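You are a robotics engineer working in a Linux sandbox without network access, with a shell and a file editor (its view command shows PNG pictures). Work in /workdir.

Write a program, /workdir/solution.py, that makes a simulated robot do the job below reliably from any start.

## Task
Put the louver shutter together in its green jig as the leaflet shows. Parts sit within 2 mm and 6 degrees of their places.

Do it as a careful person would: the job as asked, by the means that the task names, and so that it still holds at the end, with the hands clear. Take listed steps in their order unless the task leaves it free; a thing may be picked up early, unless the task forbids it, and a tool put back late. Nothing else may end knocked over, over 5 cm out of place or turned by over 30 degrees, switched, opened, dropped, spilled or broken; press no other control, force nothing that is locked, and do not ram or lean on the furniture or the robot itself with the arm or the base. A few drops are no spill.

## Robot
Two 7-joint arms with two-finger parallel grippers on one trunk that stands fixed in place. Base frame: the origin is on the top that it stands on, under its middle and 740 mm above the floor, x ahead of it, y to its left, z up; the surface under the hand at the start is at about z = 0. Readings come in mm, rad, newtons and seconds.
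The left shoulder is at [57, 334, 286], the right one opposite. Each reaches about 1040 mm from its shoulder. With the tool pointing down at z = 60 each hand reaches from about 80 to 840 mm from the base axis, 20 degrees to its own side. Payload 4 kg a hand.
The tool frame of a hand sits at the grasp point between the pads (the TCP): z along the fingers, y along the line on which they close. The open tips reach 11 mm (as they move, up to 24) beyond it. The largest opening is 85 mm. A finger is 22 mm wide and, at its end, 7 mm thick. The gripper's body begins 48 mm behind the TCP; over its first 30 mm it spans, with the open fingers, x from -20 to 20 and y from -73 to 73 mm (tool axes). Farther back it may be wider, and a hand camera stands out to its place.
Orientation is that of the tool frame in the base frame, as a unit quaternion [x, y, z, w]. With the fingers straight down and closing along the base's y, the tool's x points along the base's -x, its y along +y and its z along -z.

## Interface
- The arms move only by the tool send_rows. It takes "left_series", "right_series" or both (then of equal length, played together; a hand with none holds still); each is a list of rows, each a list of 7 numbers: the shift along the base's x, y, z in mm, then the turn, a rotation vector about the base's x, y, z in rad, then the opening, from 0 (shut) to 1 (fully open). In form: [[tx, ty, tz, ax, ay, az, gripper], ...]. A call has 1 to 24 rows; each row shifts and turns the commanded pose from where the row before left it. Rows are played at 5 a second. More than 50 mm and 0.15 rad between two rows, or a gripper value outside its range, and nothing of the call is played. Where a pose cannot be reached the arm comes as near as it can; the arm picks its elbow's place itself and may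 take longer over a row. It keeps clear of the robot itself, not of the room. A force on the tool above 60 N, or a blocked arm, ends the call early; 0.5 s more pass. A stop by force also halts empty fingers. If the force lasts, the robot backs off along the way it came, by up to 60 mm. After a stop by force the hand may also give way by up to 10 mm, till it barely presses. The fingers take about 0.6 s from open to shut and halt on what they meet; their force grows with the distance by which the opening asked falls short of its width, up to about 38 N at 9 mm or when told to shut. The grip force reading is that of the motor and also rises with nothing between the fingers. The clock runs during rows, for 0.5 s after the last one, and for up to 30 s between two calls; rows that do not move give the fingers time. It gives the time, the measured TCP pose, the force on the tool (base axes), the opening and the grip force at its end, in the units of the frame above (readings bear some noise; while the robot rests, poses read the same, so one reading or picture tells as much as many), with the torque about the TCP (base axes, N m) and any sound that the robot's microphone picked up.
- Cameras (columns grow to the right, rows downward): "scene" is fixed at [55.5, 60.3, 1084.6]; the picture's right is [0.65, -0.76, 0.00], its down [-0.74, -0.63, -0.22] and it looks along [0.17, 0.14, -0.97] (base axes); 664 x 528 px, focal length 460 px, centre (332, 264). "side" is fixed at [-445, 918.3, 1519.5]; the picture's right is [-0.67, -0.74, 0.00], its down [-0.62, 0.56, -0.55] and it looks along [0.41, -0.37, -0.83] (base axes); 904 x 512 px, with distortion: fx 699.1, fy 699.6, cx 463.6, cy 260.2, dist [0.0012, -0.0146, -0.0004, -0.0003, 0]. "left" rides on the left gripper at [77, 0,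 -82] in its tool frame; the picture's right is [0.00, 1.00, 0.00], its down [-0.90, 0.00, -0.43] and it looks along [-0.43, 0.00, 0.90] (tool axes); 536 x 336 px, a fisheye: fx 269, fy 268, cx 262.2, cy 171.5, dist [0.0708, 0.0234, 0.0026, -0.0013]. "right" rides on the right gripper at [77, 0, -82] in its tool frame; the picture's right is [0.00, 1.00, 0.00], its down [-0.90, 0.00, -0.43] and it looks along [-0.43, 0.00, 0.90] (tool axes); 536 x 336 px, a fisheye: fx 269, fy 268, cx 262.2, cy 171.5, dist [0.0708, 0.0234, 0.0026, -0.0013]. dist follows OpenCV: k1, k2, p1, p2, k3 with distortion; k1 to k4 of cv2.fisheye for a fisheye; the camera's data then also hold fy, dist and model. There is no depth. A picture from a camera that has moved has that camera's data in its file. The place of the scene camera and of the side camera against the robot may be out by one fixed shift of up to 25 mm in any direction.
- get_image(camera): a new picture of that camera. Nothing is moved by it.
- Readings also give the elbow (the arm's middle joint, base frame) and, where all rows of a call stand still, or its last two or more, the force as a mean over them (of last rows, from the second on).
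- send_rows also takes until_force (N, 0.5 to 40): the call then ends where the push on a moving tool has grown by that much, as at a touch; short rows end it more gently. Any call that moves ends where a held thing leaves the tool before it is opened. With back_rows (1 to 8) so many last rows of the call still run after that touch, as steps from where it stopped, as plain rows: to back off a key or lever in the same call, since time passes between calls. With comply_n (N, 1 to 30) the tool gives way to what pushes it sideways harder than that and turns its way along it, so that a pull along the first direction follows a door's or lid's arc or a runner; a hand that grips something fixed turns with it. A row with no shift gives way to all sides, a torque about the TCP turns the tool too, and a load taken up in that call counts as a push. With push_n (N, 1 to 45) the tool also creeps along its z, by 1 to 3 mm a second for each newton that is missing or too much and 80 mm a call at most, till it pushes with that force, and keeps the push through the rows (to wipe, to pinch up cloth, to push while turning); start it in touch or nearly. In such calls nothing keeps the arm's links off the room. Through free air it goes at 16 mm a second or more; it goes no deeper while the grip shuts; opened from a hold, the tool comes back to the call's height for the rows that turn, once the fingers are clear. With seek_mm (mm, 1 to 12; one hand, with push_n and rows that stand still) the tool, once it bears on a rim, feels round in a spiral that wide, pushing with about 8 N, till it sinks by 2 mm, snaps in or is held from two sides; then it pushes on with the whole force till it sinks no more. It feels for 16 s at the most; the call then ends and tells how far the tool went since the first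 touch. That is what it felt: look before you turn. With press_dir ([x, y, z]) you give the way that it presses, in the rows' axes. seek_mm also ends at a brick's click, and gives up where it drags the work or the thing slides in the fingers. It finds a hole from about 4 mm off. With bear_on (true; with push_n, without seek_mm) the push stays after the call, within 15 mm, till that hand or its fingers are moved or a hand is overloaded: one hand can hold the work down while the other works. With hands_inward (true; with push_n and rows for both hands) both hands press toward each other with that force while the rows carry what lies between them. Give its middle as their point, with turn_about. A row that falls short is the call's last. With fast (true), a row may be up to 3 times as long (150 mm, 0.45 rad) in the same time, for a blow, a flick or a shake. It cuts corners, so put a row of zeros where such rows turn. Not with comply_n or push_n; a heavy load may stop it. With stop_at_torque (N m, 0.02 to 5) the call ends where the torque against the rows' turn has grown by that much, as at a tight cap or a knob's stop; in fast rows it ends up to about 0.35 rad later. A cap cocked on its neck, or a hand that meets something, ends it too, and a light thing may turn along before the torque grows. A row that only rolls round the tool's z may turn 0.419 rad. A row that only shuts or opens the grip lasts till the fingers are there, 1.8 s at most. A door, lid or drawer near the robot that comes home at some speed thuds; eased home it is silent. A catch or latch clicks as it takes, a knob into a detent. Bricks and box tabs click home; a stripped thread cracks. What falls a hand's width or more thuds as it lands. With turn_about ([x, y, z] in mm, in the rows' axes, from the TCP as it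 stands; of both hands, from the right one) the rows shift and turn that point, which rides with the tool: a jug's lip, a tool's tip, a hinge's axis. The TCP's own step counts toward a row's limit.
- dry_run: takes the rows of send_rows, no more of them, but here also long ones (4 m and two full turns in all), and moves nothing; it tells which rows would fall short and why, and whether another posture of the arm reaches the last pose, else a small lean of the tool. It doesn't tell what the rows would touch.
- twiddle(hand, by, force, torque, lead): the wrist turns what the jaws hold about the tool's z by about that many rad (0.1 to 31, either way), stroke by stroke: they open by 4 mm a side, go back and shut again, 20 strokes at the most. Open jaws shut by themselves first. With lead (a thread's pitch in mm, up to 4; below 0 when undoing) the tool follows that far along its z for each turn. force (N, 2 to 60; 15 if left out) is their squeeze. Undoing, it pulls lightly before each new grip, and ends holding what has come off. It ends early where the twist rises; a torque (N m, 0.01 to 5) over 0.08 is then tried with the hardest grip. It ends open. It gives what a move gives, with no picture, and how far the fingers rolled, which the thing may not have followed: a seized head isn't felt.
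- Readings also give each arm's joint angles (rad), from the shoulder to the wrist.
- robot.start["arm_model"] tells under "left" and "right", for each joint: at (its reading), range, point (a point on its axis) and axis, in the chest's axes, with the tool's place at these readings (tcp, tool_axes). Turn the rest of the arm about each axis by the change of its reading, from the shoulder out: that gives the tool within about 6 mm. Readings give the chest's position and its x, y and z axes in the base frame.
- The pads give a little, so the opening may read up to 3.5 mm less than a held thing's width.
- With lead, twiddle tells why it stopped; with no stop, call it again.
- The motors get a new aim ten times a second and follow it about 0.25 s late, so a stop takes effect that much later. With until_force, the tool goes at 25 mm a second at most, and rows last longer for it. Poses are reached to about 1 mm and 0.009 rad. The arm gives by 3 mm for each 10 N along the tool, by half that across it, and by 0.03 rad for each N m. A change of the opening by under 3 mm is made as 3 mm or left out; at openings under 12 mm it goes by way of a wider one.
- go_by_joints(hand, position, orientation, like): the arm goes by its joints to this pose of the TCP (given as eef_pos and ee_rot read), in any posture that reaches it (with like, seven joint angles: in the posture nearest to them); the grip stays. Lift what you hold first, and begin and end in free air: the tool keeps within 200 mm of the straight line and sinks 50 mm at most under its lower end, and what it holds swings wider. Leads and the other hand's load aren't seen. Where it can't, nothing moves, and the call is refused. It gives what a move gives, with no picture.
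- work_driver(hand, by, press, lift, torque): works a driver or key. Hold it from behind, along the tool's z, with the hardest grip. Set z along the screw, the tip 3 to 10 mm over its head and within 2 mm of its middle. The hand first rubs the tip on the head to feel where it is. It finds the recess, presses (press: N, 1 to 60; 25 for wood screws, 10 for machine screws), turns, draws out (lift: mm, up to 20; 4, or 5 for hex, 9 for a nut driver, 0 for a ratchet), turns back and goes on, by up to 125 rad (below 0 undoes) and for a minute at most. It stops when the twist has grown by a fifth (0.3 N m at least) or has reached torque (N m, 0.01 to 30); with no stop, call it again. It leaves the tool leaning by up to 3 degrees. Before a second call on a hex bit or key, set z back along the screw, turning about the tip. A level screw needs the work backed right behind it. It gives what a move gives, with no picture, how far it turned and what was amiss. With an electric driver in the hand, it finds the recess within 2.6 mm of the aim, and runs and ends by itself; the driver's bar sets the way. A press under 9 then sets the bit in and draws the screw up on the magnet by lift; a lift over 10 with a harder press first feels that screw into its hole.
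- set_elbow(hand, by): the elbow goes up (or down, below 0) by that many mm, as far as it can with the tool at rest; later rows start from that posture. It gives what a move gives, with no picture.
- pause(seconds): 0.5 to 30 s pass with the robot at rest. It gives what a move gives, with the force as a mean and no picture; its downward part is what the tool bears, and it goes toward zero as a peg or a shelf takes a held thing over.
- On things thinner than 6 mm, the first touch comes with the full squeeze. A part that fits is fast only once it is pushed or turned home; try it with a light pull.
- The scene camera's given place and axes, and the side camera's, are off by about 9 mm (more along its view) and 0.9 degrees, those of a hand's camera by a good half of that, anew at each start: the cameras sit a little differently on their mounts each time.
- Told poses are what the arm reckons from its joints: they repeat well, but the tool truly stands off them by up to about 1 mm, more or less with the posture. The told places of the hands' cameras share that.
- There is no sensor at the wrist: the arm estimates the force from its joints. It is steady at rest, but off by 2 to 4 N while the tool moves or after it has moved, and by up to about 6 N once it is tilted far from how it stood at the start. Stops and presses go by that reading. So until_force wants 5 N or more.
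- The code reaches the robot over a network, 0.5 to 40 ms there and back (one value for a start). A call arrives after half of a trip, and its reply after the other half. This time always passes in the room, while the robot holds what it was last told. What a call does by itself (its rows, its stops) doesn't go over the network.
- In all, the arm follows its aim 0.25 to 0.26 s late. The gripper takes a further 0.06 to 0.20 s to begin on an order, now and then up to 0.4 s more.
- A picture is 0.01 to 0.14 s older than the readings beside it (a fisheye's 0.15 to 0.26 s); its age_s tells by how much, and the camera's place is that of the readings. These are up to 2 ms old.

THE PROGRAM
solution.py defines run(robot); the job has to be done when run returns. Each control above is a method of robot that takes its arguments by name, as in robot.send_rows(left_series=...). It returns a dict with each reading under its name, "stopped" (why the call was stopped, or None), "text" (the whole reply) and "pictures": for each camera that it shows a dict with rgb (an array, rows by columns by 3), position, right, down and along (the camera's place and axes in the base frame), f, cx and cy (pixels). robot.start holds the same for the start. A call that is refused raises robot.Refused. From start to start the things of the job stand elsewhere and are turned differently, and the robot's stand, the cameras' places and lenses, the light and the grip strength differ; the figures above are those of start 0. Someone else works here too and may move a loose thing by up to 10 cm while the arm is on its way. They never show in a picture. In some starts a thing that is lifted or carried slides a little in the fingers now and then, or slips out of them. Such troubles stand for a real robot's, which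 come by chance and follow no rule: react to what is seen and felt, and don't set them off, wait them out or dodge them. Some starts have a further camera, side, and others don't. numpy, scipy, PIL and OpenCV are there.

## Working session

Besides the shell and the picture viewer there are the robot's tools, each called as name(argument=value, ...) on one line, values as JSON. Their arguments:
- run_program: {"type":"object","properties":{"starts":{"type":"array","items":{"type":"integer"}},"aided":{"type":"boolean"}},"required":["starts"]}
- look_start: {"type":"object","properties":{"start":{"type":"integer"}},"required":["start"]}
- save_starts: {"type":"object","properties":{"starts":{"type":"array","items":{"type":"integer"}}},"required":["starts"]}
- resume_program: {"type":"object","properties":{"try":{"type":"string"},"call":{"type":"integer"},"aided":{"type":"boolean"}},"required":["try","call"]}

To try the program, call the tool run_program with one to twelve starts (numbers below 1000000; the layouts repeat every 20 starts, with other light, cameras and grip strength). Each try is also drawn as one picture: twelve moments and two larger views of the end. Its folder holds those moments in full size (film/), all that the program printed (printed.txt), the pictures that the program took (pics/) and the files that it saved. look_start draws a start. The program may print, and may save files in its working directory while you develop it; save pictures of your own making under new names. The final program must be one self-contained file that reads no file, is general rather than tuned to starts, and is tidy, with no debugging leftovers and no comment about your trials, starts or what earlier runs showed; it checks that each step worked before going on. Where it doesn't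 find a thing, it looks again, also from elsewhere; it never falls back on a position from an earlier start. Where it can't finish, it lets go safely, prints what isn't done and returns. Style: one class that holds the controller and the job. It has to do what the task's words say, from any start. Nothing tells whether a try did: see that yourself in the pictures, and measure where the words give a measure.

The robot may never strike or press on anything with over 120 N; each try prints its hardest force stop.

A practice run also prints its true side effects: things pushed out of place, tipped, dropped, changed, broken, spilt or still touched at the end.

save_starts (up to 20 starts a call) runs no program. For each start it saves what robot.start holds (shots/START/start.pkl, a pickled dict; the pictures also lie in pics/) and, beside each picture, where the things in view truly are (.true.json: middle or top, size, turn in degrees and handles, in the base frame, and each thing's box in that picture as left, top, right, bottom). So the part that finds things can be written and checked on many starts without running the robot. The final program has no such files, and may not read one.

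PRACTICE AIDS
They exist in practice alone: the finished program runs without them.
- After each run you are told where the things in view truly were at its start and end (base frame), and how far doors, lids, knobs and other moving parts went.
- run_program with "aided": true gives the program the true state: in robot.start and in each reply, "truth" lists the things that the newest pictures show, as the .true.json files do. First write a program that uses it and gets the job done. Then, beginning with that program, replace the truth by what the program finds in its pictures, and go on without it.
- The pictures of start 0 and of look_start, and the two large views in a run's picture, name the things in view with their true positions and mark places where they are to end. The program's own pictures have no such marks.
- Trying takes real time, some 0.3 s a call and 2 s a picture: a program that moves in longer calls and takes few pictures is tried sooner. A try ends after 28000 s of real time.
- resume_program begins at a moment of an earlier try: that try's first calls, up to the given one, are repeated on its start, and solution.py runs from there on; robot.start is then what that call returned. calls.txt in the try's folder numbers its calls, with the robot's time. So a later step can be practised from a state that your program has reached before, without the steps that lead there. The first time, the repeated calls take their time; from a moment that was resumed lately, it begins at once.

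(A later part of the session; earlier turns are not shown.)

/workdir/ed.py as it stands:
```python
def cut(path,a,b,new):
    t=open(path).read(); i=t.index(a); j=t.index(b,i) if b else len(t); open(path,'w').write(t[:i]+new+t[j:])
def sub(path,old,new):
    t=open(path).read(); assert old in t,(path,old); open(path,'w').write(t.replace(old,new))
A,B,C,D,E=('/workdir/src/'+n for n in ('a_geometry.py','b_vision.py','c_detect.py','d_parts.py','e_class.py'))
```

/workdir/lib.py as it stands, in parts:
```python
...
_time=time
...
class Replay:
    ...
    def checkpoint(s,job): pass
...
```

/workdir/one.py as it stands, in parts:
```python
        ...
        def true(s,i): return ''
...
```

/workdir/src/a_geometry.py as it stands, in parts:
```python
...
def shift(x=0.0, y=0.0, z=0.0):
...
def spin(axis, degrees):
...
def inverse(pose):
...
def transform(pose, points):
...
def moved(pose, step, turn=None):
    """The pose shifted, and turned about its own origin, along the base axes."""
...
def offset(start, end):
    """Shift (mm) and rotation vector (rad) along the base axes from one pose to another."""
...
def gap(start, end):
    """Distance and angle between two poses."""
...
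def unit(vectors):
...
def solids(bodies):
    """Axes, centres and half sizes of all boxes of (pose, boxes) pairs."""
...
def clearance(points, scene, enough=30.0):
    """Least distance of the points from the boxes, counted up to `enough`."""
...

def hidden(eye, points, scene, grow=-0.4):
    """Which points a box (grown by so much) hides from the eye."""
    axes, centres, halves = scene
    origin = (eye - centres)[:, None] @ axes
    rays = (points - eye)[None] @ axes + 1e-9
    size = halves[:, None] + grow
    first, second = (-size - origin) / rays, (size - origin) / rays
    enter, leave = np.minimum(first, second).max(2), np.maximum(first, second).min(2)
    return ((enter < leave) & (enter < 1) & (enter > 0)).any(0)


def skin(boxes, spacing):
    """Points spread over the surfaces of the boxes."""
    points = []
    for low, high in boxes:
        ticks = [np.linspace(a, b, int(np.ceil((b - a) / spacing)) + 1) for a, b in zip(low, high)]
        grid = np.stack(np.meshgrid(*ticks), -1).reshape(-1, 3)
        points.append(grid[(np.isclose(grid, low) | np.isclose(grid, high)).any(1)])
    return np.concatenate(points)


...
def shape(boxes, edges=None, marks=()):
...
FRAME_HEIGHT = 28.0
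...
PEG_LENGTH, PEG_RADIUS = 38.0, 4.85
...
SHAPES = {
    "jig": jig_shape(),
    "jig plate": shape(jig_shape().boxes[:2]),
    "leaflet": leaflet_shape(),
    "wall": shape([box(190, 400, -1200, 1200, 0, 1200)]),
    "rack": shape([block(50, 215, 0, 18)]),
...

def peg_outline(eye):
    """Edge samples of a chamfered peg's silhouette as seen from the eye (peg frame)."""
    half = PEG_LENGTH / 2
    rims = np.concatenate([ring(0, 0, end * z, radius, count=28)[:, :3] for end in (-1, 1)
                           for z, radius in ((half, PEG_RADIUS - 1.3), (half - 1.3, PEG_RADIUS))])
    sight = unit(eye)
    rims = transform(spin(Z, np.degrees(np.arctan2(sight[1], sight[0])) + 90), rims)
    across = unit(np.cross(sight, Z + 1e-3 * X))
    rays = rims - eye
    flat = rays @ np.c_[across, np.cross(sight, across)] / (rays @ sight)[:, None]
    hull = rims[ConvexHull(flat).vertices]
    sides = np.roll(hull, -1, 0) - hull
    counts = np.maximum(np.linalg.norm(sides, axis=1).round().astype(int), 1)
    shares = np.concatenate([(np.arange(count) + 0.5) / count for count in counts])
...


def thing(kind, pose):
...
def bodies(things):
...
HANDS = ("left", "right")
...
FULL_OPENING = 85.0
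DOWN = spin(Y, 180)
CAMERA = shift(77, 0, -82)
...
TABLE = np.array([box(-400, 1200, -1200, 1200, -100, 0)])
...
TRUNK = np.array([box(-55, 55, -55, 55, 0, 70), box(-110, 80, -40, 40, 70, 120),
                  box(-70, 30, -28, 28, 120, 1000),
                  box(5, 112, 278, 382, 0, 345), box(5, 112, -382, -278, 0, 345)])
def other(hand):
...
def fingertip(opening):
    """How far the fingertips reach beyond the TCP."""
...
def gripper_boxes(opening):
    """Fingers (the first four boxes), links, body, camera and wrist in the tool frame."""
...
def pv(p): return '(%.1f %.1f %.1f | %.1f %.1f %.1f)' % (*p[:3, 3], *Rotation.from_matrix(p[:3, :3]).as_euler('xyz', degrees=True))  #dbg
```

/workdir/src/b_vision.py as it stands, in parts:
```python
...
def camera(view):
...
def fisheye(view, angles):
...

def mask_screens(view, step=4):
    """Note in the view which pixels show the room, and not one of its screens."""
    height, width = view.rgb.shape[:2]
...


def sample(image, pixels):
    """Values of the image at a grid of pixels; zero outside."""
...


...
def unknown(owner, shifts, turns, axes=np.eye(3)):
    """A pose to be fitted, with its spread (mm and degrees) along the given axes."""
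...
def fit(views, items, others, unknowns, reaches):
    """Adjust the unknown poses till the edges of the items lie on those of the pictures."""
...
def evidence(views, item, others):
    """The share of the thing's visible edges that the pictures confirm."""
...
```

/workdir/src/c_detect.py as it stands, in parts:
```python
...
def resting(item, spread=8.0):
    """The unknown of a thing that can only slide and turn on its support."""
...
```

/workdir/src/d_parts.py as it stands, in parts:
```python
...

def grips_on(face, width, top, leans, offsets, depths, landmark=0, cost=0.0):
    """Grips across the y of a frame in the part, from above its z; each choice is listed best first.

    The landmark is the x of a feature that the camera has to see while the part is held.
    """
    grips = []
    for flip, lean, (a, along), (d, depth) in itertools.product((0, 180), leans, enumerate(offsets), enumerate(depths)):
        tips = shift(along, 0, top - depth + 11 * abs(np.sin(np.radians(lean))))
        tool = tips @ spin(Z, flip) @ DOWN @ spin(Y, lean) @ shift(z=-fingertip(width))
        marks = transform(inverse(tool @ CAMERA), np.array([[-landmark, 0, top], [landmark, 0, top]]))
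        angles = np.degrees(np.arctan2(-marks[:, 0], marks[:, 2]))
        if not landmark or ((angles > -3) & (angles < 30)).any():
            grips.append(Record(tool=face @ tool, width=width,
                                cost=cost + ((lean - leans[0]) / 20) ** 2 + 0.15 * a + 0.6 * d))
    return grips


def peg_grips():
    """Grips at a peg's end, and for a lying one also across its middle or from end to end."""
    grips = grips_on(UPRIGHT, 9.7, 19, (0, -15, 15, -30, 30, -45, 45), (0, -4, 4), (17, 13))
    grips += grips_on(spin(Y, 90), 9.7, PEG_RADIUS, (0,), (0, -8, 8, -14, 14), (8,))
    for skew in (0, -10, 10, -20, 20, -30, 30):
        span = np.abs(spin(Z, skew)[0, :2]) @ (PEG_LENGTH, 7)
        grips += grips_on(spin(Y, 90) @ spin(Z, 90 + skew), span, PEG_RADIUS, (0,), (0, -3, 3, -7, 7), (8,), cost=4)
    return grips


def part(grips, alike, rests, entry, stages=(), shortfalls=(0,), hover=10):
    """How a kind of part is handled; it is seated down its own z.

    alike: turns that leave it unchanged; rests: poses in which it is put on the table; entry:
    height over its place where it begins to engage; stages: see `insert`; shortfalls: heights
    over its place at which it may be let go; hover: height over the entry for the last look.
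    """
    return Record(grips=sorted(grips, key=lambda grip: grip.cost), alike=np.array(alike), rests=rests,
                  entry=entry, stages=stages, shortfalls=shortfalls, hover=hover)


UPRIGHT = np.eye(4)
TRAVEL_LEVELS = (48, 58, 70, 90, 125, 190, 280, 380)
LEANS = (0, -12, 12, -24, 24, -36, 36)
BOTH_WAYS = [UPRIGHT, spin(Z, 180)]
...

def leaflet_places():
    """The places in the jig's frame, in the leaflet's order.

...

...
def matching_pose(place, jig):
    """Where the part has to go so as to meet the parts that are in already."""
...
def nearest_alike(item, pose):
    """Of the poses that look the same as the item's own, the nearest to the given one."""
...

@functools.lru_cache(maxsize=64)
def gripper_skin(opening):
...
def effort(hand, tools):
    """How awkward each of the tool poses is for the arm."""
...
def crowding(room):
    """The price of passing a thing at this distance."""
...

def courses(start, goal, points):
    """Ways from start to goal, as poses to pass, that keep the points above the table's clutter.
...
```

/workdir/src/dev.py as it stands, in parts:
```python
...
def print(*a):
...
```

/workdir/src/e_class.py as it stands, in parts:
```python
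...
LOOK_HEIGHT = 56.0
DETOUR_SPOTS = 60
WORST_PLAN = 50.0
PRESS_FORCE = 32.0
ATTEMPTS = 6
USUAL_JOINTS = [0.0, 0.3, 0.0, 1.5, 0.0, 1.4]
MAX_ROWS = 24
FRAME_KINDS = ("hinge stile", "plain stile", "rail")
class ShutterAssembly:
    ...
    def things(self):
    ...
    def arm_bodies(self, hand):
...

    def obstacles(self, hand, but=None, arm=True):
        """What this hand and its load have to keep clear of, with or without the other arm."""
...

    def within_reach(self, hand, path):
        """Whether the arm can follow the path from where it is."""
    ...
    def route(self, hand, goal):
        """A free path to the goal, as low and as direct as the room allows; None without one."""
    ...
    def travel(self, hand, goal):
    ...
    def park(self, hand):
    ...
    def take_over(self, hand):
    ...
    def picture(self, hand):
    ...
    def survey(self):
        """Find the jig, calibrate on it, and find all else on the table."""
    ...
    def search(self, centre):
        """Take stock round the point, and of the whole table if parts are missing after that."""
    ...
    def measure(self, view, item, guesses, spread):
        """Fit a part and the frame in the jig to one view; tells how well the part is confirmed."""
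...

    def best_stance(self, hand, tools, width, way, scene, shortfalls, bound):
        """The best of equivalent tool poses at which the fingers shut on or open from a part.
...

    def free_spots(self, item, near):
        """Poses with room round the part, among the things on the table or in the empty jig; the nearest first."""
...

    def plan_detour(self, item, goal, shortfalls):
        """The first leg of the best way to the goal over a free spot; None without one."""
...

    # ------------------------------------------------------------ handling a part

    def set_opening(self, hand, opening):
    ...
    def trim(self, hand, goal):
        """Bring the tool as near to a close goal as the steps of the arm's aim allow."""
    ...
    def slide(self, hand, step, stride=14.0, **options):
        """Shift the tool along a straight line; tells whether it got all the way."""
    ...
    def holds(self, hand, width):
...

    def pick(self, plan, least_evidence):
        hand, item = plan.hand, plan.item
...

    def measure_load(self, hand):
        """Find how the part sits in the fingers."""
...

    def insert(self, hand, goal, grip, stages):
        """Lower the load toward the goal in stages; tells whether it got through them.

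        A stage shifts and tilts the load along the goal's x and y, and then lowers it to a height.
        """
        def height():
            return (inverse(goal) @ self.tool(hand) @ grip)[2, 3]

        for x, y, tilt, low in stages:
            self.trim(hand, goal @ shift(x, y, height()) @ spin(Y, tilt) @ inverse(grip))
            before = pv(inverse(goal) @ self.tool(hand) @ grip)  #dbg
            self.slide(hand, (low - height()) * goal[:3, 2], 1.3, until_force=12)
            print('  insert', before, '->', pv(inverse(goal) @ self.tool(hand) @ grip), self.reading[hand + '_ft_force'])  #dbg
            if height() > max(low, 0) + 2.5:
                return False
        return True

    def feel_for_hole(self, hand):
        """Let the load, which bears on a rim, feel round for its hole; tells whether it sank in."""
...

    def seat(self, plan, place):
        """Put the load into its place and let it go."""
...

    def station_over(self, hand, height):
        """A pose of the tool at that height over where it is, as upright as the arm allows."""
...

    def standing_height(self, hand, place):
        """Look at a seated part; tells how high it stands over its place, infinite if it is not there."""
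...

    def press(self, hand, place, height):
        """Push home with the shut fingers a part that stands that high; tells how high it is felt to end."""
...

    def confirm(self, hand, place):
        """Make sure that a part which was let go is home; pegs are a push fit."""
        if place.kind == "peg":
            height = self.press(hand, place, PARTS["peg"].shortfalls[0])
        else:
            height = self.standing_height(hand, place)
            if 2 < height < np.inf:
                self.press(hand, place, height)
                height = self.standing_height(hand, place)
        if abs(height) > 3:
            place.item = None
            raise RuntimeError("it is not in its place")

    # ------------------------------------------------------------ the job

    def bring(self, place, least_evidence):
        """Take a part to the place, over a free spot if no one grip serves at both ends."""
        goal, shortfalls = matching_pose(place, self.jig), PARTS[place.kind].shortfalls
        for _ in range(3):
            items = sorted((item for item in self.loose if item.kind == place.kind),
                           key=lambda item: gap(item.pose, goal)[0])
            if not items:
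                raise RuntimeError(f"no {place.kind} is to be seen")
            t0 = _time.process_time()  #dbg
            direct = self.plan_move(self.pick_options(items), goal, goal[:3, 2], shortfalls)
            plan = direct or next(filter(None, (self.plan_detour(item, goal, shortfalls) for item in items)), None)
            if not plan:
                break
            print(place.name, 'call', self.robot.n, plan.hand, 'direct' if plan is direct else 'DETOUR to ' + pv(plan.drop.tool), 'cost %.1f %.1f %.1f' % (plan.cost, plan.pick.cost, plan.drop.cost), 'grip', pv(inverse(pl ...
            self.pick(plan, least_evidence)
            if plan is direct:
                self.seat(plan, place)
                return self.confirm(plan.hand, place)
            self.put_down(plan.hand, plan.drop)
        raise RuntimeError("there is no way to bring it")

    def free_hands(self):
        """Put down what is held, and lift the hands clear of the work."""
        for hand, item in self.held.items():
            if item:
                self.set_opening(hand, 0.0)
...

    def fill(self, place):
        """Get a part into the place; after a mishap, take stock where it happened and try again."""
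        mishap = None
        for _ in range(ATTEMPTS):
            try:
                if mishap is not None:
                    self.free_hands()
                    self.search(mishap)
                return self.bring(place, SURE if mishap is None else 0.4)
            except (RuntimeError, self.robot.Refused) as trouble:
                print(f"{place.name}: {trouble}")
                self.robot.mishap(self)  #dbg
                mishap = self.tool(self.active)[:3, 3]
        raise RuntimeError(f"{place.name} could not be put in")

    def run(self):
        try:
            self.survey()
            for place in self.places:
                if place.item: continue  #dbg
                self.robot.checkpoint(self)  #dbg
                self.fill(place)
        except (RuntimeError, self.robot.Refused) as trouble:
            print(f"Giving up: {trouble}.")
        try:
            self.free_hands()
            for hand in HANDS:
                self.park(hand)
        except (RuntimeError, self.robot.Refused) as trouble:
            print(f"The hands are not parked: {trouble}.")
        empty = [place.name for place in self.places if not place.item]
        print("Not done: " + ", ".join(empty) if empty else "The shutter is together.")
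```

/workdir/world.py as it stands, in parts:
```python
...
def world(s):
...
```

View /tmp/a.png

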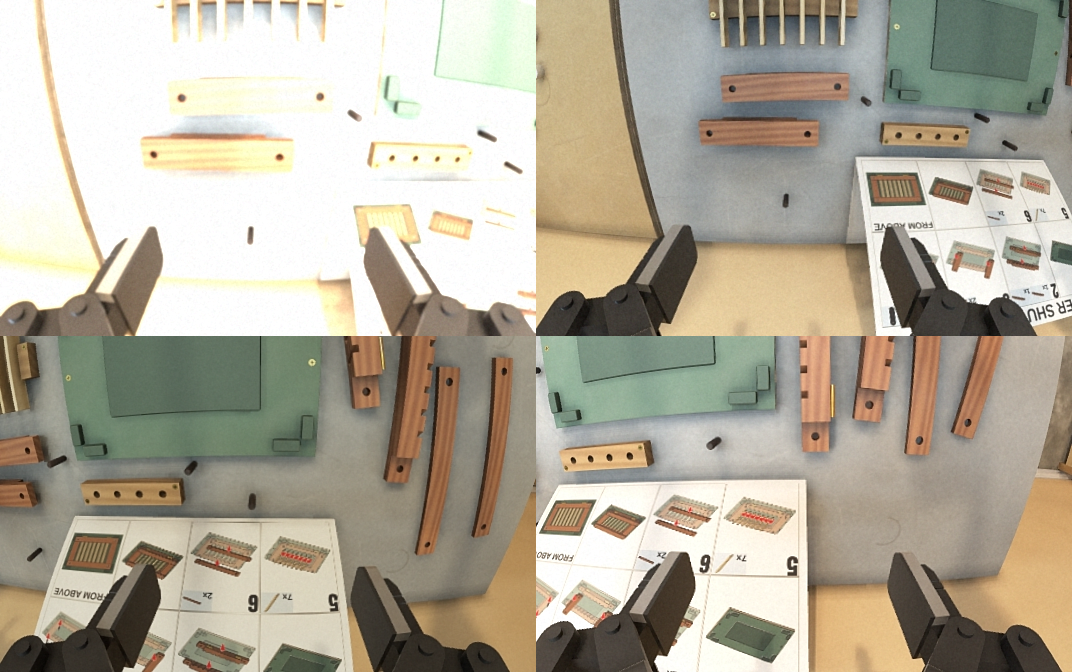

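```bash
cd /workdir && grep -v elbow runs/021_start5/log.txt | grep -A60 -m1 "^peg 3 call" | grep -E "call|look|gripped|found|^peg|left the" | cut -c1-190 | head -32; echo; grep -v elbow runs/022_start11/log.txt | grep -A40 -m1 "^peg 1 call" | grep -E "call|look|gripped|found|press" | cut -c1-190; python3 hist.py 022_start6 "hinge stile" | cut -c1-200 | head
```

```text
peg 1 call 169 left direct cost 0.9 0.0 0.0 grip (-4.5 -4.5 28.4 | -180.0 15.0 -135.0) 19.7 19.7 12 cpu 0.1
  look 0.92 (92.9 -74.4 19.0 | 0.0 0.0 55.7) moved [ 0.2  0.9 -0. ] true-est [-0.4 -0.4  0. ] tilt 0
  gripped 9.9 21.9 [0.9, -2.2, 0.6] (0.6 0.6 -0.1 | 0.1 0.2 0.0)
MISHAP at call 178 left (94.4 -80.8 87.6 | -179.7 15.0 -79.3) {'peg'}
  found peg (112.4 -71.9 4.9 | -9.2 90.0 0.0) 0.93 True
peg 1 call 191 right direct cost 1.3 0.0 0.0 grip (0.0 0.0 26.4 | 180.0 0.0 -30.0) 19.7 19.7 12 cpu 0.1
  look 0.76 (418.3 26.5 19.0 | -0.0 -0.0 54.3) moved [-0.3 -0.8  0. ] true-est [ 0.2  0.6 -0. ] tilt 0
  gripped 9.9 21.2 [-1.2, 0.7, 1.5] (-0.5 -0.8 0.2 | -0.1 -0.0 0.1)
  press -0.2 [-1.9, -1.9, 20.7] true-est [1.3 0.1 0. ] tilt 3
peg 2 call 218 right direct cost 1.7 0.1 0.1 grip (5.5 3.2 28.4 | 180.0 15.0 30.0) 19.7 19.7 12 cpu 0.6
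  look 0.55 (452.7 -35.3 19.0 | -0.0 -0.0 56.8) moved [ 0.  -0.5  0. ] true-est [-0.1  0.7 -0. ] tilt 0
MISHAP at call 221 right (453.7 -28.6 82.5 | 179.9 15.0 86.6) {'peg'}
  found peg (452.4 -35.3 19.0 | -0.0 0.0 56.5) 0.73 True
  found peg (275.4 -270.8 4.8 | -88.5 90.0 0.0) 0.63 False
peg 2 call 233 right direct cost 1.7 0.1 0.1 grip (5.5 3.2 28.4 | 180.0 15.0 30.0) 19.7 19.7 12 cpu 0.6
  look 0.57 (452.7 -35.4 19.0 | -0.0 0.0 56.4) moved [ 0.3 -0.1  0. ] true-est [-0.   0.8 -0. ] tilt 0
  gripped 9.9 21.9 [-0.6, 0.8, 1.1] (-0.4 -0.2 0.0 | -0.2 0.0 -0.3)
MISHAP at call 243 right (453.2 -29.2 87.8 | 179.9 14.8 86.7) {'peg'}
  found peg (453.3 -33.4 19.0 | -0.0 0.0 113.6) 0.72 True
peg 2 call 257 right direct cost 1.7 0.1 0.1 grip (5.5 -3.2 28.4 | 180.0 15.0 -30.0) 19.7 19.7 12 cpu 0.4
  look 0.56 (453.3 -33.6 19.0 | 0.0 -0.0 113.6) moved [-0.1 -0.1  0. ] true-est [ 0.6  0.  -0. ] tilt 0
  gripped 9.9 21.8 [-0.9, 0.6, -0.5] (0.4 0.5 -0.6 | 0.3 -0.2 0.2)
  press -0.7 [-3.2, -1.4, 28.1] true-est [0.2 0.1 0. ] tilt 1
peg 3 call 277 right direct cost 0.0 0.0 0.0 grip (0.0 -0.0 26.4 | -180.0 0.0 -75.0) 19.7 19.7 12 cpu 0.0
  look 0.93 (446.7 24.6 19.0 | -0.0 -0.0 110.9) moved [ 0.1 -0.6 -0. ] true-est [ 0.7  0.5 -0. ] tilt 0
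  gripped 9.9 22.0 [0.7, -0.1, 0.5] (-0.4 0.4 0.1 | -0.3 0.0 0.2)
  press -0.5 [-2.1, -2.6, 15.8] true-est [-0.2 -0.1 -0. ] tilt 2
peg 4 call 296 left direct cost 8.7 2.7 0.5 grip (-21.3 0.0 27.0 | 180.0 -45.0 -0.0) 19.7 19.7 12 cpu 0.7
72 DROP t 166.9 [419.9, 579.2, 319.6] [343.4, 150.1, 84.4]
94 DROP t 200.7 [419.9, 579.2, 319.6] [312.8, 68.0, 83.2]
94 send_rows 200.7 [315.0, 129.0, 17.0] yaw 176.0 tilt 77 [-5.0, 39.0]
```

```bash
cd /workdir && cp -r src /tmp/src_v2 && cat > /tmp/e1.py <<'EOF'
import sys; sys.path.insert(0,'/workdir')
from ed import *
# ---- geometry
cut(A,'def hidden(','def skin(','''def entries(eye, points, scene, grow):
    """At what share of the way from the eye to each point each box (grown by so much) is entered."""
    axes, centres, halves = scene
    origin = (eye - centres)[:, None] @ axes
    rays = (points - eye)[None] @ axes + 1e-9
    size = halves[:, None] + grow
    first, second = (-size - origin) / rays, (size - origin) / rays
    enter, leave = np.minimum(first, second).max(2), np.maximum(first, second).min(2)
    return np.where((enter < leave) & (enter > 0), enter, np.inf)


def hidden(eye, points, scene, grow=-0.4):
    """Which points a box hides from the eye."""
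    return (entries(eye, points, scene, grow) < 1).any(0)


''')
cut(B,'def mask_screens(','def sample(','''def sight_ends(view, step):
    """For a grid of every so many pixels, the points where their lines of sight meet the table."""
    height, width = view.rgb.shape[:2]
    pixels = np.stack(np.meshgrid(np.arange(0, width, step), np.arange(0, height, step)), -1)
    flat = (pixels + (step - 1) / 2 - view.centre) / view.focal
    table = np.linspace(0, 1.5, 60)
    angles = np.interp(np.linalg.norm(flat, axis=2, keepdims=True), fisheye(view, table), table)
    rays = np.dstack([unit(flat) * np.sin(angles), np.cos(angles)]) @ camera(view)[:3, :3].T
    eye = camera(view)[:3, 3]
    return eye + rays * (eye[2] / np.maximum(-rays[..., 2:], 0.2))


def mask_screens(view):
    """Note in the view which pixels show the room, and not one of its screens."""
    ends = sight_ends(view, 4)
    view.blockers = solids(view.screens)
    covered = hidden(camera(view)[:3, 3], ends.reshape(-1, 3), view.blockers, grow=2.0).reshape(ends.shape[:2])
    view.clear = cv2.resize((~covered).astype(np.float32), view.rgb.shape[1::-1])
    view.clear[:3] = view.clear[-3:] = view.clear[:, :3] = view.clear[:, -3:] = 0


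''')
# ---- parts
cut(D,'def grips_on(','def leaflet_places(','''def grips_on(face, width, top, leans, offsets, depths, landmark=0, cost=0.0):
    """Grips across the y of a frame in the part, from above its z; each choice is listed best first.

    The landmark is the x of a feature that the camera has to see while the part is held.
    """
    grips = []
    for flip, lean, (a, along), (d, depth) in itertools.product((0, 180), leans, enumerate(offsets), enumerate(depths)):
        tips = shift(along, 0, top - depth + 11 * abs(np.sin(np.radians(lean))))
        tool = tips @ spin(Z, flip) @ DOWN @ spin(Y, lean) @ shift(z=-fingertip(width))
        marks = transform(inverse(tool @ CAMERA), np.array([[-landmark, 0, top], [landmark, 0, top]]))
        angles = np.degrees(np.arctan2(-marks[:, 0], marks[:, 2]))
        if not landmark or ((angles > -3) & (angles < 30)).any():
            grips.append(Record(tool=face @ tool, width=width, seats=face is UPRIGHT,
                                cost=cost + ((lean - leans[0]) / 20) ** 2 + 0.15 * a + 0.6 * d))
    return grips


def fallen_grips(rolls, width, top, depths):
    """Grips on a bar that has rolled over by one of these angles."""
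    return [grip for roll in rolls
            for grip in grips_on(spin(X, roll), width, top, (0, -14, 14), (0, -25, 25, -45, 45, -55, 55), depths)]


def peg_grips():
    """Grips at a peg's end, and for a lying one also across it or from end to end."""
    grips = grips_on(UPRIGHT, 9.7, 19, (0, -15, 15, -30, 30), (0, -4, 4), (17, 13))
    grips += grips_on(spin(Y, 90), 9.7, PEG_RADIUS, (0,), (0, -8, 8, -16, 16, -20, 20), (8,))
    for skew in (0, -10, 10, -20, 20, -30, 30):
        span = np.abs(spin(Z, skew)[0, :2]) @ (PEG_LENGTH, 7)
        grips += grips_on(spin(Y, 90) @ spin(Z, 90 + skew), span, PEG_RADIUS, (0,), (0, -3, 3, -7, 7), (8,), cost=4)
    return grips


def part(grips, alike, rests, entry, stages=(), shortfalls=(0,), hover=10):
    """How a kind of part is handled; it is seated down its own z.

    alike: turns that leave it unchanged; rests: poses in which it is put on the table; entry:
    height over its place where it begins to engage; stages: see `insert`; shortfalls: heights
    over its place at which it may be let go; hover: height over the entry for the last look.
    """
    return Record(grips=sorted(grips, key=lambda grip: grip.cost), alike=np.array(alike), rests=rests,
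                  entry=entry, stages=stages, shortfalls=shortfalls, hover=hover)


def bar_rests(width, height):
    return [shift(z=(width if roll % 180 else height) / 2) @ spin(X, roll) for roll in (0, 90, -90, 180)]


def stile(side):
    grips = grips_on(UPRIGHT, 34, 14, LEANS, (0, -15, 15, -30, 30, -45, 45), (22, 15, 9), 55)
    grips += fallen_grips((90, -90), 28, 17, (22, 12)) + fallen_grips((180,), 34, 14, (20, 10))
    return part(grips, [UPRIGHT], bar_rests(34, 28), 10, [(0, 1.8 * side, 0, 0, 6)])


UPRIGHT = np.eye(4)
TRAVEL_LEVELS = (48, 58, 70, 90, 125, 190, 280, 380)
LEANS = (0, -12, 12, -24, 24, -36, 36)
BOTH_WAYS = [UPRIGHT, spin(Z, 180)]
ANY_WAY = BOTH_WAYS + [spin(X, 180), spin(Y, 180)]
PARTS = {
    "hinge stile": stile(1),
    "plain stile": stile(-1),
    "rail": part(grips_on(UPRIGHT, 40, 14, LEANS, (0, -12, 12, -25, 25, -40, 40), (20, 14, 9), 84)
                 + fallen_grips((90,), 28, 20, (22, 12)) + fallen_grips((180,), 40, 14, (20, 10)),
                 BOTH_WAYS, bar_rests(40, 28), 14, [(-2, 1.5, 4.5, 0, 13), (1.2, 1.5, 2.5, 0, 8)]),
    "cover": part(grips_on(UPRIGHT, 34, 4.5, LEANS, (-45, 45, -55, 55, -70, 70, -85, 85), (7,), 136)
                  + fallen_grips((90,), 9, 17, (18, 10)), ANY_WAY, bar_rests(34, 9)[:2], 13,
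                  [(0, 0, 3, 0, 11), (0, 0, 1.5, 0, 7.5), (0, -2.3, 1, 1, 6.5), (0, 2.3, 1, -1, 6.5)], hover=8),
    "slat": part(grips_on(UPRIGHT, 5.6, 13, (-9, -14, -20, -26), (0,), (13, 10, 8))
                 + fallen_grips((90,), 26, 2.9, (4.8,)), ANY_WAY, bar_rests(5.85, 26)[:2], 31,
                 [(-3, -0.3, 6, 0, 28.5), (1.0, -0.3, 3, 0, 22)], (9, 14, 17, 20, 22), 16),
    "peg": part(peg_grips(), [spin(X, flip) @ spin(Z, yaw) for flip in (0, 180) for yaw in range(0, 360, 15)],
                [shift(z=19), shift(z=PEG_RADIUS) @ spin(Y, 90)], FRAME_HEIGHT - 3, (), (12,), 12),
}


''')
sub(D,'def courses(','''def stance_at(tool, width, play=5.0, way=None, cost=0.0, shortfall=0):
    """A tool pose at which the fingers shut on or open from a part; the tool comes and goes along `way`."""
    return Record(tool=tool, width=width, opening=width + 2 * play, cost=cost, shortfall=shortfall,
                  way=-tool[:3, 2] if way is None else way)


def best_stance(hand, tools, width, scene, shortfalls=(0,), bound=WORST_PLAN):
    """The best stance among equivalent tool poses; None if none costs less than the bound."""
    tools = tools[tools[:, 2, 2] < -0.55]
    tools = tools[(tools[:, 2, :3] @ gripper_skin(width + 4).T).min(1, initial=0) + tools[:, 2, 3] > -1]
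    if not len(tools):
        return None
    ways = unit(Z - tools[:, 2:3, 1] * tools[:, :3, 1])
    raised = tools.copy()
    raised[:, :3, 3] += 50 * ways
    best, efforts = None, np.maximum(effort(hand, tools), effort(hand, raised))
    for n, shortfall, play in itertools.product(np.argsort(efforts), shortfalls, (5, 3.5, 2)):
        cost = efforts[n] + 0.08 * (shortfall - shortfalls[0]) + 0.15 * (5 - play) ** 2
        for rise in (0, 20, 50):
            if cost < bound:
                pose = moved(tools[n], (shortfall + rise) * ways[n])
                cost += crowding(clearance(transform(pose, gripper_skin(width + 2 * play)), scene, 8))
        if cost < bound:
            best, bound = stance_at(tools[n], width, play, ways[n], cost, shortfall), cost
    return best


def hands_gap(first, second):
    """The least distance between two open grippers, each given as a stance."""
    return min(clearance(transform(one.tool, gripper_skin(one.opening)),
                         solids([(two.tool, gripper_boxes(two.opening))]))
               for one, two in ((first, second), (second, first)))


def meeting_poses(left, right):
    """Poses in the air for a part that the hands hold with these tools, given in its frame."""
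    up, across = -left[:3, 2] - right[:3, 2], right[:3, 2] - left[:3, 2]
    level = np.eye(4)
    level[:3, :3] = Rotation.align_vectors([Y, Z], [across, up + 0.01 * left[:3, 0]], [100, 1])[0].as_matrix()
    return MEETING_PLACES @ level


def courses(''')
sub(D,'TRAVEL_LEVELS = (48, 58, 70, 90, 125, 190, 280, 380)\n','''WORST_PLAN = 50.0
TRAVEL_LEVELS = (48, 58, 70, 90, 125, 190, 280, 380)
MEETING_PLACES = np.array([shift(x, y, z) @ spin(Z, yaw) @ spin(X, roll) for x, y, z, yaw, roll in itertools.product(
    (270, 340, 410), range(-280, 281, 70), (85, 130, 220), (0, -30, 30), (0, -15, 15))])
''')
# ---- class
sub(E,'DETOUR_SPOTS = 60\nWORST_PLAN = 50.0\n','SPOTS_COMPARED = 40\nDETOUR_COST = 12.0\nHANDOVER_COST = 10.0\n')
sub(E,'ATTEMPTS = 6','ATTEMPTS = 8')
cut(E,'    def obstacles(','    def within_reach(','''    def furniture(self, but=()):
        """All that stands still, except for some things."""
        room = bodies([item for item in self.things() if all(item is not own for own in but)])
        return room + [(UPRIGHT, np.r_[TRUNK, TABLE])]

    def obstacles(self, hand):
        """What this hand and its load have to keep clear of."""
        load = self.held[other(hand)]
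        carried = [(self.tool(other(hand)) @ load.grip, SHAPES[load.kind].boxes)] if load else []
        return solids(self.furniture() + self.arm_bodies(other(hand)) + carried)

''')
cut(E,'    def best_stance(','    def free_spots(','''    def endings(self, place):
        """Each hand with each grip that can seat a part in the place, the cheapest first."""
        kind, goal = PARTS[place.kind], matching_pose(place, self.jig)
        scene = solids(self.furniture([item for item in self.loose if item.stray]))
        endings = []
        for hand, grip in itertools.product(HANDS, kind.grips):
            stance = grip.seats and best_stance(hand, goal @ kind.alike @ grip.tool, grip.width, scene, kind.shortfalls)
            if stance:
                endings.append(Record(hand=hand, grip=grip, cost=grip.cost + stance.cost))
        return sorted(endings, key=lambda ending: ending.cost)

    def any_grips(self, kind, cost):
        return [Record(hand=hand, grip=grip, cost=cost + grip.cost) for grip in PARTS[kind].grips for hand in HANDS]

    def picks(self, item, choices, bound=WORST_PLAN, improving=True):
        """Plans to pick the item up with one of the hands and grips, which come cheapest first."""
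        scene, plans = solids(self.furniture([item])), []
        for choice in choices:
            cost = choice.cost + 0.3 * (choice.hand != self.active)
            if choice.cost >= bound:
                break
            tools = item.pose @ PARTS[item.kind].alike @ choice.grip.tool
            stance = best_stance(choice.hand, tools, choice.grip.width, scene, bound=bound - cost)
            if stance:
                plans.append(Record(item=item, hand=choice.hand, stance=stance, cost=cost + stance.cost, meeting=None))
                bound = plans[-1].cost if improving else bound
        return sorted(plans, key=lambda plan: plan.cost)

    def meeting(self, item, stances):
        """The best pose in the air for a part that both hands hold, and its cost."""
        poses = meeting_poses(*(stances[hand].tool for hand in HANDS))
        costs = sum(effort(hand, poses @ stances[hand].tool) for hand in HANDS) + 0.01 * poses[:, 2, 3]
        scene, outline = solids(self.furniture([item])), skin(SHAPES[item.kind].boxes, 20)
        points = np.concatenate([outline] + [transform(s.tool, gripper_skin(s.opening + 20)) for s in stances.values()])
        best, bound = None, WORST_PLAN
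        for n in np.argsort(costs):
            if costs[n] >= bound:
                break
            beneath = transform(poses[n], outline) * [1, 1, 0] + 40 * Z
            cost = costs[n] + 0.15 * (40 - clearance(beneath, scene, 40))
            if cost < bound and clearance(transform(poses[n], points), scene) > 20:
                best, bound = poses[n], cost
        return best, bound

    def plan_handover(self, item, endings, bound):
        """The best way to pick the item up with one hand and pass it to the other; None without one."""
        takers = endings + [choice for choice in self.any_grips(item.kind, DETOUR_COST) if choice.grip.seats]
        pairs = [(plan.cost + taker.cost + HANDOVER_COST, plan, taker)
                 for plan in self.picks(item, self.any_grips(item.kind, 0), bound, improving=False)
                 for taker in takers if taker.hand != plan.hand]
        best, trials = None, 0
        for cost, plan, taker in sorted(pairs, key=lambda pair: pair[0])[:1500]:
            if cost + 3 > bound or trials > 40:
                break
            giver = stance_at(inverse(item.pose) @ plan.stance.tool, plan.stance.width)
            for tool in PARTS[item.kind].alike @ taker.grip.tool:
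                stances = {plan.hand: giver, taker.hand: stance_at(tool, taker.grip.width)}
                if hands_gap(*stances.values()) > HANDS_APART:
                    pose, extra = self.meeting(item, stances)
                    trials += 1
                    if pose is not None and cost + extra < bound:
                        bound = cost + extra
                        best = Record(**{**vars(plan), "cost": bound, "meeting": Record(pose=pose, stances=stances)})
        return best

    def plan(self, place, endings):
        """How to take up one of the parts for the place.

        Best is one grip for the whole way, then a new grip from the table or in the air, and last just
        to get the part into the open. Parts that have gone astray come first, then the nearest.
        """
        goal = matching_pose(place, self.jig)
        items = sorted((item for item in self.loose if item.kind == place.kind), key=lambda item: gap(item.pose, goal)[0])
        if not items:
            raise RuntimeError(f"no {place.kind} is to be seen")
        choices = self.any_grips(place.kind, DETOUR_COST)
        useful = sorted(endings + [choice for choice in choices if choice.grip.seats], key=lambda choice: choice.cost)
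        for group in ([item for item in items if item.stray], items):
            best, bound = None, WORST_PLAN
            for rank, item in enumerate(group):
                for plan in self.picks(item, useful, bound - rank)[:1]:
                    best, bound = plan, plan.cost + rank
            for item in group:
                best = self.plan_handover(item, endings, best.cost if best else WORST_PLAN) or best
            for item in group:
                best = best or next(iter(self.picks(item, choices)), None)
            if best:
                return best
        raise RuntimeError(f"there is no way to take hold of a {place.kind}")

''')
sub(E,'HANDOVER_COST = 10.0\n','HANDOVER_COST = 14.0\nHANDS_APART = 6.0\n')
cut(E,'    def plan_detour(','    # ------------------------------------------------------------ handling a part','')
cut(E,'    def pick(self','    def measure_load(','''    def grasp(self, hand, item, stance, reach, spread):
        """Look at the part from that far short of the stance, then go in and shut the fingers on it."""
        grip = inverse(item.pose) @ stance.tool
        self.opening[hand] = min(stance.opening + 20, FULL_OPENING)
        self.travel(hand, moved(stance.tool, reach * stance.way))
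        view = self.picture(hand)
        fit([view], [item], self.things(), [spread], (10, 6, 3, 2))
        print('  look', round(evidence([view], item, self.things()), 2), pv(item.pose), 'moved', offset(spread.prior, item.pose)[:3].round(1), self.robot.true(item))  #dbg
        if evidence([view], item, self.things()) < 0.42:
            raise RuntimeError(f"the {item.kind} is not where it was")
        goal = item.pose @ grip
        self.opening[hand] = stance.opening
        self.trim(hand, moved(goal, reach * stance.way))
        self.slide(hand, (goal - self.tool(hand))[:3, 3] @ stance.way * stance.way, 5.0, until_force=10)
        if gap(self.tool(hand), goal)[0] < 3.5:
            self.set_opening(hand, 0.0)
            print('  gripped', self.reading[hand + '_width'], self.reading[hand + '_grip_force'], self.reading[hand + '_ft_force'], pv(inverse(goal) @ self.tool(hand)))  #dbg
            if self.holds(hand, stance.width):
                item.grip, item.width = inverse(grip), stance.width
                self.held = {hand: item, other(hand): None}
                return
            self.set_opening(hand, stance.opening)
        self.slide(hand, reach * stance.way)
        raise RuntimeError(f"the fingers did not get the {item.kind}")

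    def pick(self, hand, item, stance):
        lowest = transform(stance.tool, gripper_skin(stance.opening))[:, 2].min()
        reach = max(LOOK_HEIGHT - lowest, 30) / stance.way[2]
        self.take_over(hand)
        try:
            self.grasp(hand, item, stance, reach, unknown(item, (3, 3, 0.5), (0.7, 0.7, 3)) if item.stray else resting(item, 3))
        finally:
            self.loose.remove(item)
        if not self.slide(hand, (reach + 5) * stance.way):
            raise RuntimeError(f"the {item.kind} did not come up: {self.reading['stopped']}")

    def hand_over(self, giver, meeting):
        """Pass the load to the other hand in the air."""
        item, taker = self.held[giver], other(giver)
        self.travel(giver, meeting.pose @ meeting.stances[giver].tool)
        self.measure_load(giver)
        item.pose = self.tool(giver) @ item.grip
        stance = meeting.stances[taker]
        self.grasp(taker, item, stance_at(item.pose @ stance.tool, stance.width), 40, unknown(item, 1.5, 1))
        self.set_opening(giver, meeting.stances[giver].opening)
        self.slide(giver, -60 * self.tool(giver)[:3, 2])
        self.take_over(taker)

    def put_down(self, hand, stance):
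        """Lower the load till it touches, and leave it there."""
        item = self.held[hand]
        self.slide(hand, min(stance.tool[2, 3] + 20 - self.tool(hand)[2, 3], 0) * Z, 5.0, until_force=8)
        self.slide(hand, (stance.tool[2, 3] - 1.5 - self.tool(hand)[2, 3]) * Z, 2.0, until_force=8)
        self.set_opening(hand, stance.opening)
        item.pose, item.stray, self.held[hand] = stance.tool @ item.grip, False, None
        self.loose.append(item)
        self.slide(hand, 50 * Z)

    def put_aside(self, hand, place):
        """Put the load on the free spot from which it can best go on to the place."""
        item, tool, scene = self.held[hand], self.tool(hand), solids(self.furniture())
        middle, endings, choices = (tool + self.jig.pose @ place.pose)[:3, 3] / 2, self.endings(place), []
        for spot in self.free_spots(item, middle):
            stance = best_stance(hand, spot @ PARTS[item.kind].alike @ inverse(item.grip), item.width, scene, bound=12)
            if stance:
                onward = [plan.cost for plan in self.picks(thing(item.kind, spot), endings)]
                choices.append((stance.cost + min(onward, default=WORST_PLAN), stance))
            if len(choices) == SPOTS_COMPARED:
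                break
        for _, stance in sorted(choices, key=lambda choice: choice[0]):
            if self.route(hand, moved(stance.tool, 45 * Z)):
                print('  aside', pv(stance.tool @ item.grip), round(_, 1), len(choices))  #dbg
                self.travel(hand, moved(stance.tool, 45 * Z))
                return self.put_down(hand, stance)
        lowest = transform(tool @ item.grip, skin(SHAPES[item.kind].boxes, 20))[:, 2].min()
        self.put_down(hand, stance_at(moved(tool, -lowest * Z), item.width))

''')
cut(E,'    def insert(self','    def feel_for_hole(','''    def insert(self, hand, goal, grip, stages):
        """Lower the load toward the goal in stages; tells whether it got through them.

        A stage shifts the load along the goal's x and y, turns it about y and z, and lowers it to a height.
        """
        def height():
            return (inverse(goal) @ self.tool(hand) @ grip)[2, 3]

        for x, y, tilt, yaw, low in stages:
            self.trim(hand, goal @ shift(x, y, height()) @ spin(Z, yaw) @ spin(Y, tilt) @ inverse(grip))
            before = pv(inverse(goal) @ self.tool(hand) @ grip)  #dbg
            self.slide(hand, (low - height()) * goal[:3, 2], 1.3, until_force=12)
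            print('  insert', before, '->', pv(inverse(goal) @ self.tool(hand) @ grip), self.reading[hand + '_ft_force'])  #dbg
            if height() > max(low, 0) + 3.5:
                return False
        return True

''')
cut(E,'    def seat(self','    def station_over(','''    def seat(self, hand, place):
        """Put the load into its place and let it go; tells False if this grip does not serve for that."""
        item, kind, goal = self.held[hand], PARTS[place.kind], matching_pose(place, self.jig)
        tools = goal @ kind.alike @ inverse(item.grip)
        tools = tools[tools[:, :3, 2] @ goal[:3, 2] < -0.7]
        stance = best_stance(hand, tools, item.width, solids(self.furniture()), kind.shortfalls)
        if not stance:
            return False
        way, low, turn = goal[:3, 2], stance.shortfall, inverse(goal) @ stance.tool @ item.grip
        aside = 11 * (item.kind == "peg") * stance.tool[:3, 1]
        hover = moved(stance.tool, (kind.entry + kind.hover) * way + aside)
        if not self.route(hand, hover):
            return False
        self.travel(hand, hover)
        watched = np.sign((inverse(goal) @ stance.tool @ CAMERA)[0, 3])
        for end, nudge in ((watched, 0), (-watched, 0), (watched, 1.2), (-watched, -1.2)):
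            self.measure_load(hand)
            goal = matching_pose(place, self.jig)
            stages = [(x * end + nudge, y, tilt * end, yaw * end, height) for x, y, tilt, yaw, height in kind.stages]
            done = self.insert(hand, goal, item.grip @ inverse(turn), stages + [(0, 0, 0, 0, low or -1.5)])
            if item.kind == "peg":
                done = done or self.feel_for_hole(hand)
            elif done:
                self.measure_load(hand)
                done = misfit(item, self.tool(hand) @ item.grip, goal)[1] < (low + kind.entry) / 2
            if done:
                break
            self.slide(hand, (hover - self.tool(hand))[:3, 3] @ way * way)
            self.slide(hand, aside)
        else:
            raise RuntimeError("it does not go in")
        self.set_opening(hand, stance.opening)
        item.pose, item.stray = goal @ turn, False
        self.held[hand], place.item = None, item
        self.slide(hand, (45 - low) * way)
        return True

''')
sub(D,'@functools.lru_cache','''def misfit(item, pose, goal):
    """How far the ends of a part at this pose are from where they belong: to the side, and too high."""
    ends = np.outer((-1, 1), long_axis(item.kind))
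    errors = min((transform(inverse(goal) @ pose @ turn, ends) - ends for turn in PARTS[item.kind].alike),
                 key=np.linalg.norm)
    return np.abs(errors[:, :2]).max(), errors[:, 2].max()


@functools.lru_cache''')
sub(A,'def peg_outline(','''def long_axis(kind):
    """From a part's middle to one of its ends."""
    half = SHAPES[kind].boxes[0, 1]
    return half * (half == half.max())


def peg_outline(''')
cut(E,'    def standing_height(','    def press(','''    def inspect(self, hand, place):
        """Look at a seated part; tells how far it is to the side of its place and over it."""
        item, goal = place.item, matching_pose(place, self.jig)
        self.travel(hand, self.station_over(hand, 100))
        item.pose = moved(item.pose, goal[:3, 3] - item.pose[:3, 3])
        guesses = [moved(item.pose, rise * goal[:3, 2]) for rise in np.arange(0, PARTS[place.kind].entry, 2.5)]
        seen = self.measure(self.picture(hand), item, guesses, unknown(item, (1, 1, 8), (1, 1, 1), goal[:3, :3]))
        print('  confirm', round(seen, 2), pv(inverse(self.jig.pose @ place.pose) @ nearest_alike(item, self.jig.pose @ place.pose)), np.round(misfit(item, item.pose, goal), 1), self.robot.true(item))  #dbg
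        return misfit(item, item.pose, goal) if seen > 0.45 else (np.inf, np.inf)

''')
cut(E,'    def confirm(self','    def fill(self','''    def confirm(self, hand, place):
        """Make sure that a part which was let go is home; pegs are a push fit."""
        if place.kind == "peg":
            aside, height = 0, abs(self.press(hand, place, PARTS["peg"].shortfalls[0]))
        else:
            aside, height = self.inspect(hand, place)
            if aside < 4 and 3 < height < PARTS[place.kind].entry - 4:
                self.press(hand, place, height)
                aside, height = self.inspect(hand, place)
        if aside > 4 or height > 3:
            place.item = None
            raise RuntimeError("it is not in its place")

    # ------------------------------------------------------------ the job

    def bring(self, place):
        """Take a part to the place, with a new grip on the way if no one grip serves at both ends."""
        for _ in range(4):
            t0 = _time.process_time()  #dbg
            plan = self.plan(place, self.endings(place))
            print(place.name, 'call', self.robot.n, plan.hand, 'cost %.1f %.1f' % (plan.cost, plan.stance.cost), 'grip', pv(inverse(plan.item.pose) @ plan.stance.tool), plan.stance.opening, 'MEET ' + pv(plan.meeting.pose) + pv(plan.meeting.stances[other(plan.hand)].tool) if plan.meeting else '', 'cpu %.1f' % (_time.process_time() - t0))  #dbg
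            self.pick(plan.hand, plan.item, plan.stance)
            if plan.meeting:
                self.hand_over(plan.hand, plan.meeting)
            if self.seat(self.active, place):
                return self.confirm(self.active, place)
            self.measure_load(self.active)
            self.put_aside(self.active, place)
        raise RuntimeError("there is no way to bring it")

    def free_hands(self, place):
        """Put down what is held, and lift the hands clear of the work."""
        for hand, item in self.held.items():
            if item:
                self.set_opening(hand, 0.0)
                if not self.holds(hand, item.width):
                    self.held[hand] = None
        for hand in sorted(HANDS, key=lambda hand: bool(self.held[hand])):
            if self.held[hand]:
                self.take_over(hand)
            self.rise(hand, 100)
            if self.held[hand]:
                self.measure_load(hand)
                self.put_aside(hand, place)

''')
cut(E,'    def fill(self',None,'''    def fill(self, place):
        """Get a part into the place; after a mishap, take stock where it happened and try again."""
        mishap = None
        for _ in range(ATTEMPTS):
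            try:
                if mishap is not None:
                    self.free_hands(place)
                    self.search(mishap, place)
                return None if place.item else self.bring(place)
            except (RuntimeError, self.robot.Refused) as trouble:
                print(f"{place.name}: {trouble}")
                self.robot.mishap(self)  #dbg
                mishap = self.tool(self.active)[:3, 3]
        raise RuntimeError(f"{place.name} could not be put in")

    def run(self):
        place = self.places[0]
        try:
            self.survey()
            for place in self.places:
                if place.item: continue  #dbg
                self.robot.checkpoint(self)  #dbg
                self.fill(place)
        except (RuntimeError, self.robot.Refused) as trouble:
            print(f"Giving up: {trouble}.")
        try:
            self.free_hands(place)
            for hand in HANDS:
                self.park(hand)
        except (RuntimeError, self.robot.Refused) as trouble:
            print(f"The hands are not parked: {trouble}.")
        empty = [place.name for place in self.places if not place.item]
        print("Not done: " + ", ".join(empty) if empty else "The shutter is together.")
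''')
EOF
python3 /tmp/e1.py && cat > /tmp/w2.py <<'EOF'
import sys; sys.path.insert(0,'/workdir')
from world import *
for s in map(int,sys.argv[1:]):
    job=world(s); line=f'{s} J{job.jig.pose[:2,3].astype(int)}:'; t0=time.time()
    for place in job.places[:int(os.environ.get("N",17))]:
        t1=time.time(); ends=job.endings(place); t2=time.time()
        try:
            plan=job.plan(place,ends); job.loose.remove(plan.item); job.active=plan.hand
            line+=' %s%s%.0f%s'%(place.kind[:2],plan.hand[0].upper(),plan.cost,'M' if plan.meeting else '')
            if time.time()-t1>4: line+='(%.0f+%.0fs)'%(t2-t1,time.time()-t2)
        except RuntimeError as e: line+=' %s--'%place.kind[:2]
        place.item=thing(place.kind,matching_pose(place,job.jig))
    print(line,'%.0fs'%(time.time()-t0),flush=True)
EOF
(timeout 500 python3 /tmp/w2.py 0 1 4 9 & timeout 500 python3 /tmp/w2.py 10 12 3 13; wait)
```

```text
0 J[237 220]: hiL14 plL5 raL2 raL1 peR1 peR0 peL1 peR0 slL0 slL0 slL0 slL0 slL0 slL1 slL7 coL1 coL2 5s
1 J[337 170]: hiL13 plL0 raL1 raR0 peR1 peR0 peR1 peR1 slR0 slR0 slR0 slL0 slL0 slL1 slL7 coL1 coL1 4s
10 J[337  20]: hiR1 plL2 raR1 raR1 peR0 peL0 peL0 peL16M(0+17s) slL0 slL0 slL0 slR1 slR0 slR1 slR7 coL1 coL1 21s
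4 J[287 120]: hiR4 plL3 raL1 raR1 peR1 peR1 peR0 peR16M(0+14s) slL0 slL0 slL0 slL0 slL0 slL1 slL7 coL1 coL1 18s
9 J[337 170]: hiL13 plL2 raL1 raR0 peR1 peR0 peR1 peR1 slR0 slR0 slR0 slL0 slL0 slL1 slL7 coL1 coL1 5s
12 J[337 220]: hiL13 plL2 raL0 raR0 peL1 peR0 peL1 peL21M(0+33s) slL0 slL0 slL0 slL0 slL0 slL1 slL7 coL1 coL1 37s
3 J[337  20]: hiR1 plL2 raR1 raR0 peR0 peR1 peR1 peR1 slR0 slR0 slR0 slR0 slR0 slR1 slR7 coL1 coL1 4s
13 J[337  20]: hiL4 plL1 raR1 raR0 peR0 peL0 peL1 peR0 slR0 slR0 slR0 slR0 slR0 slR1 slR7 coL1 coL1 4s
```

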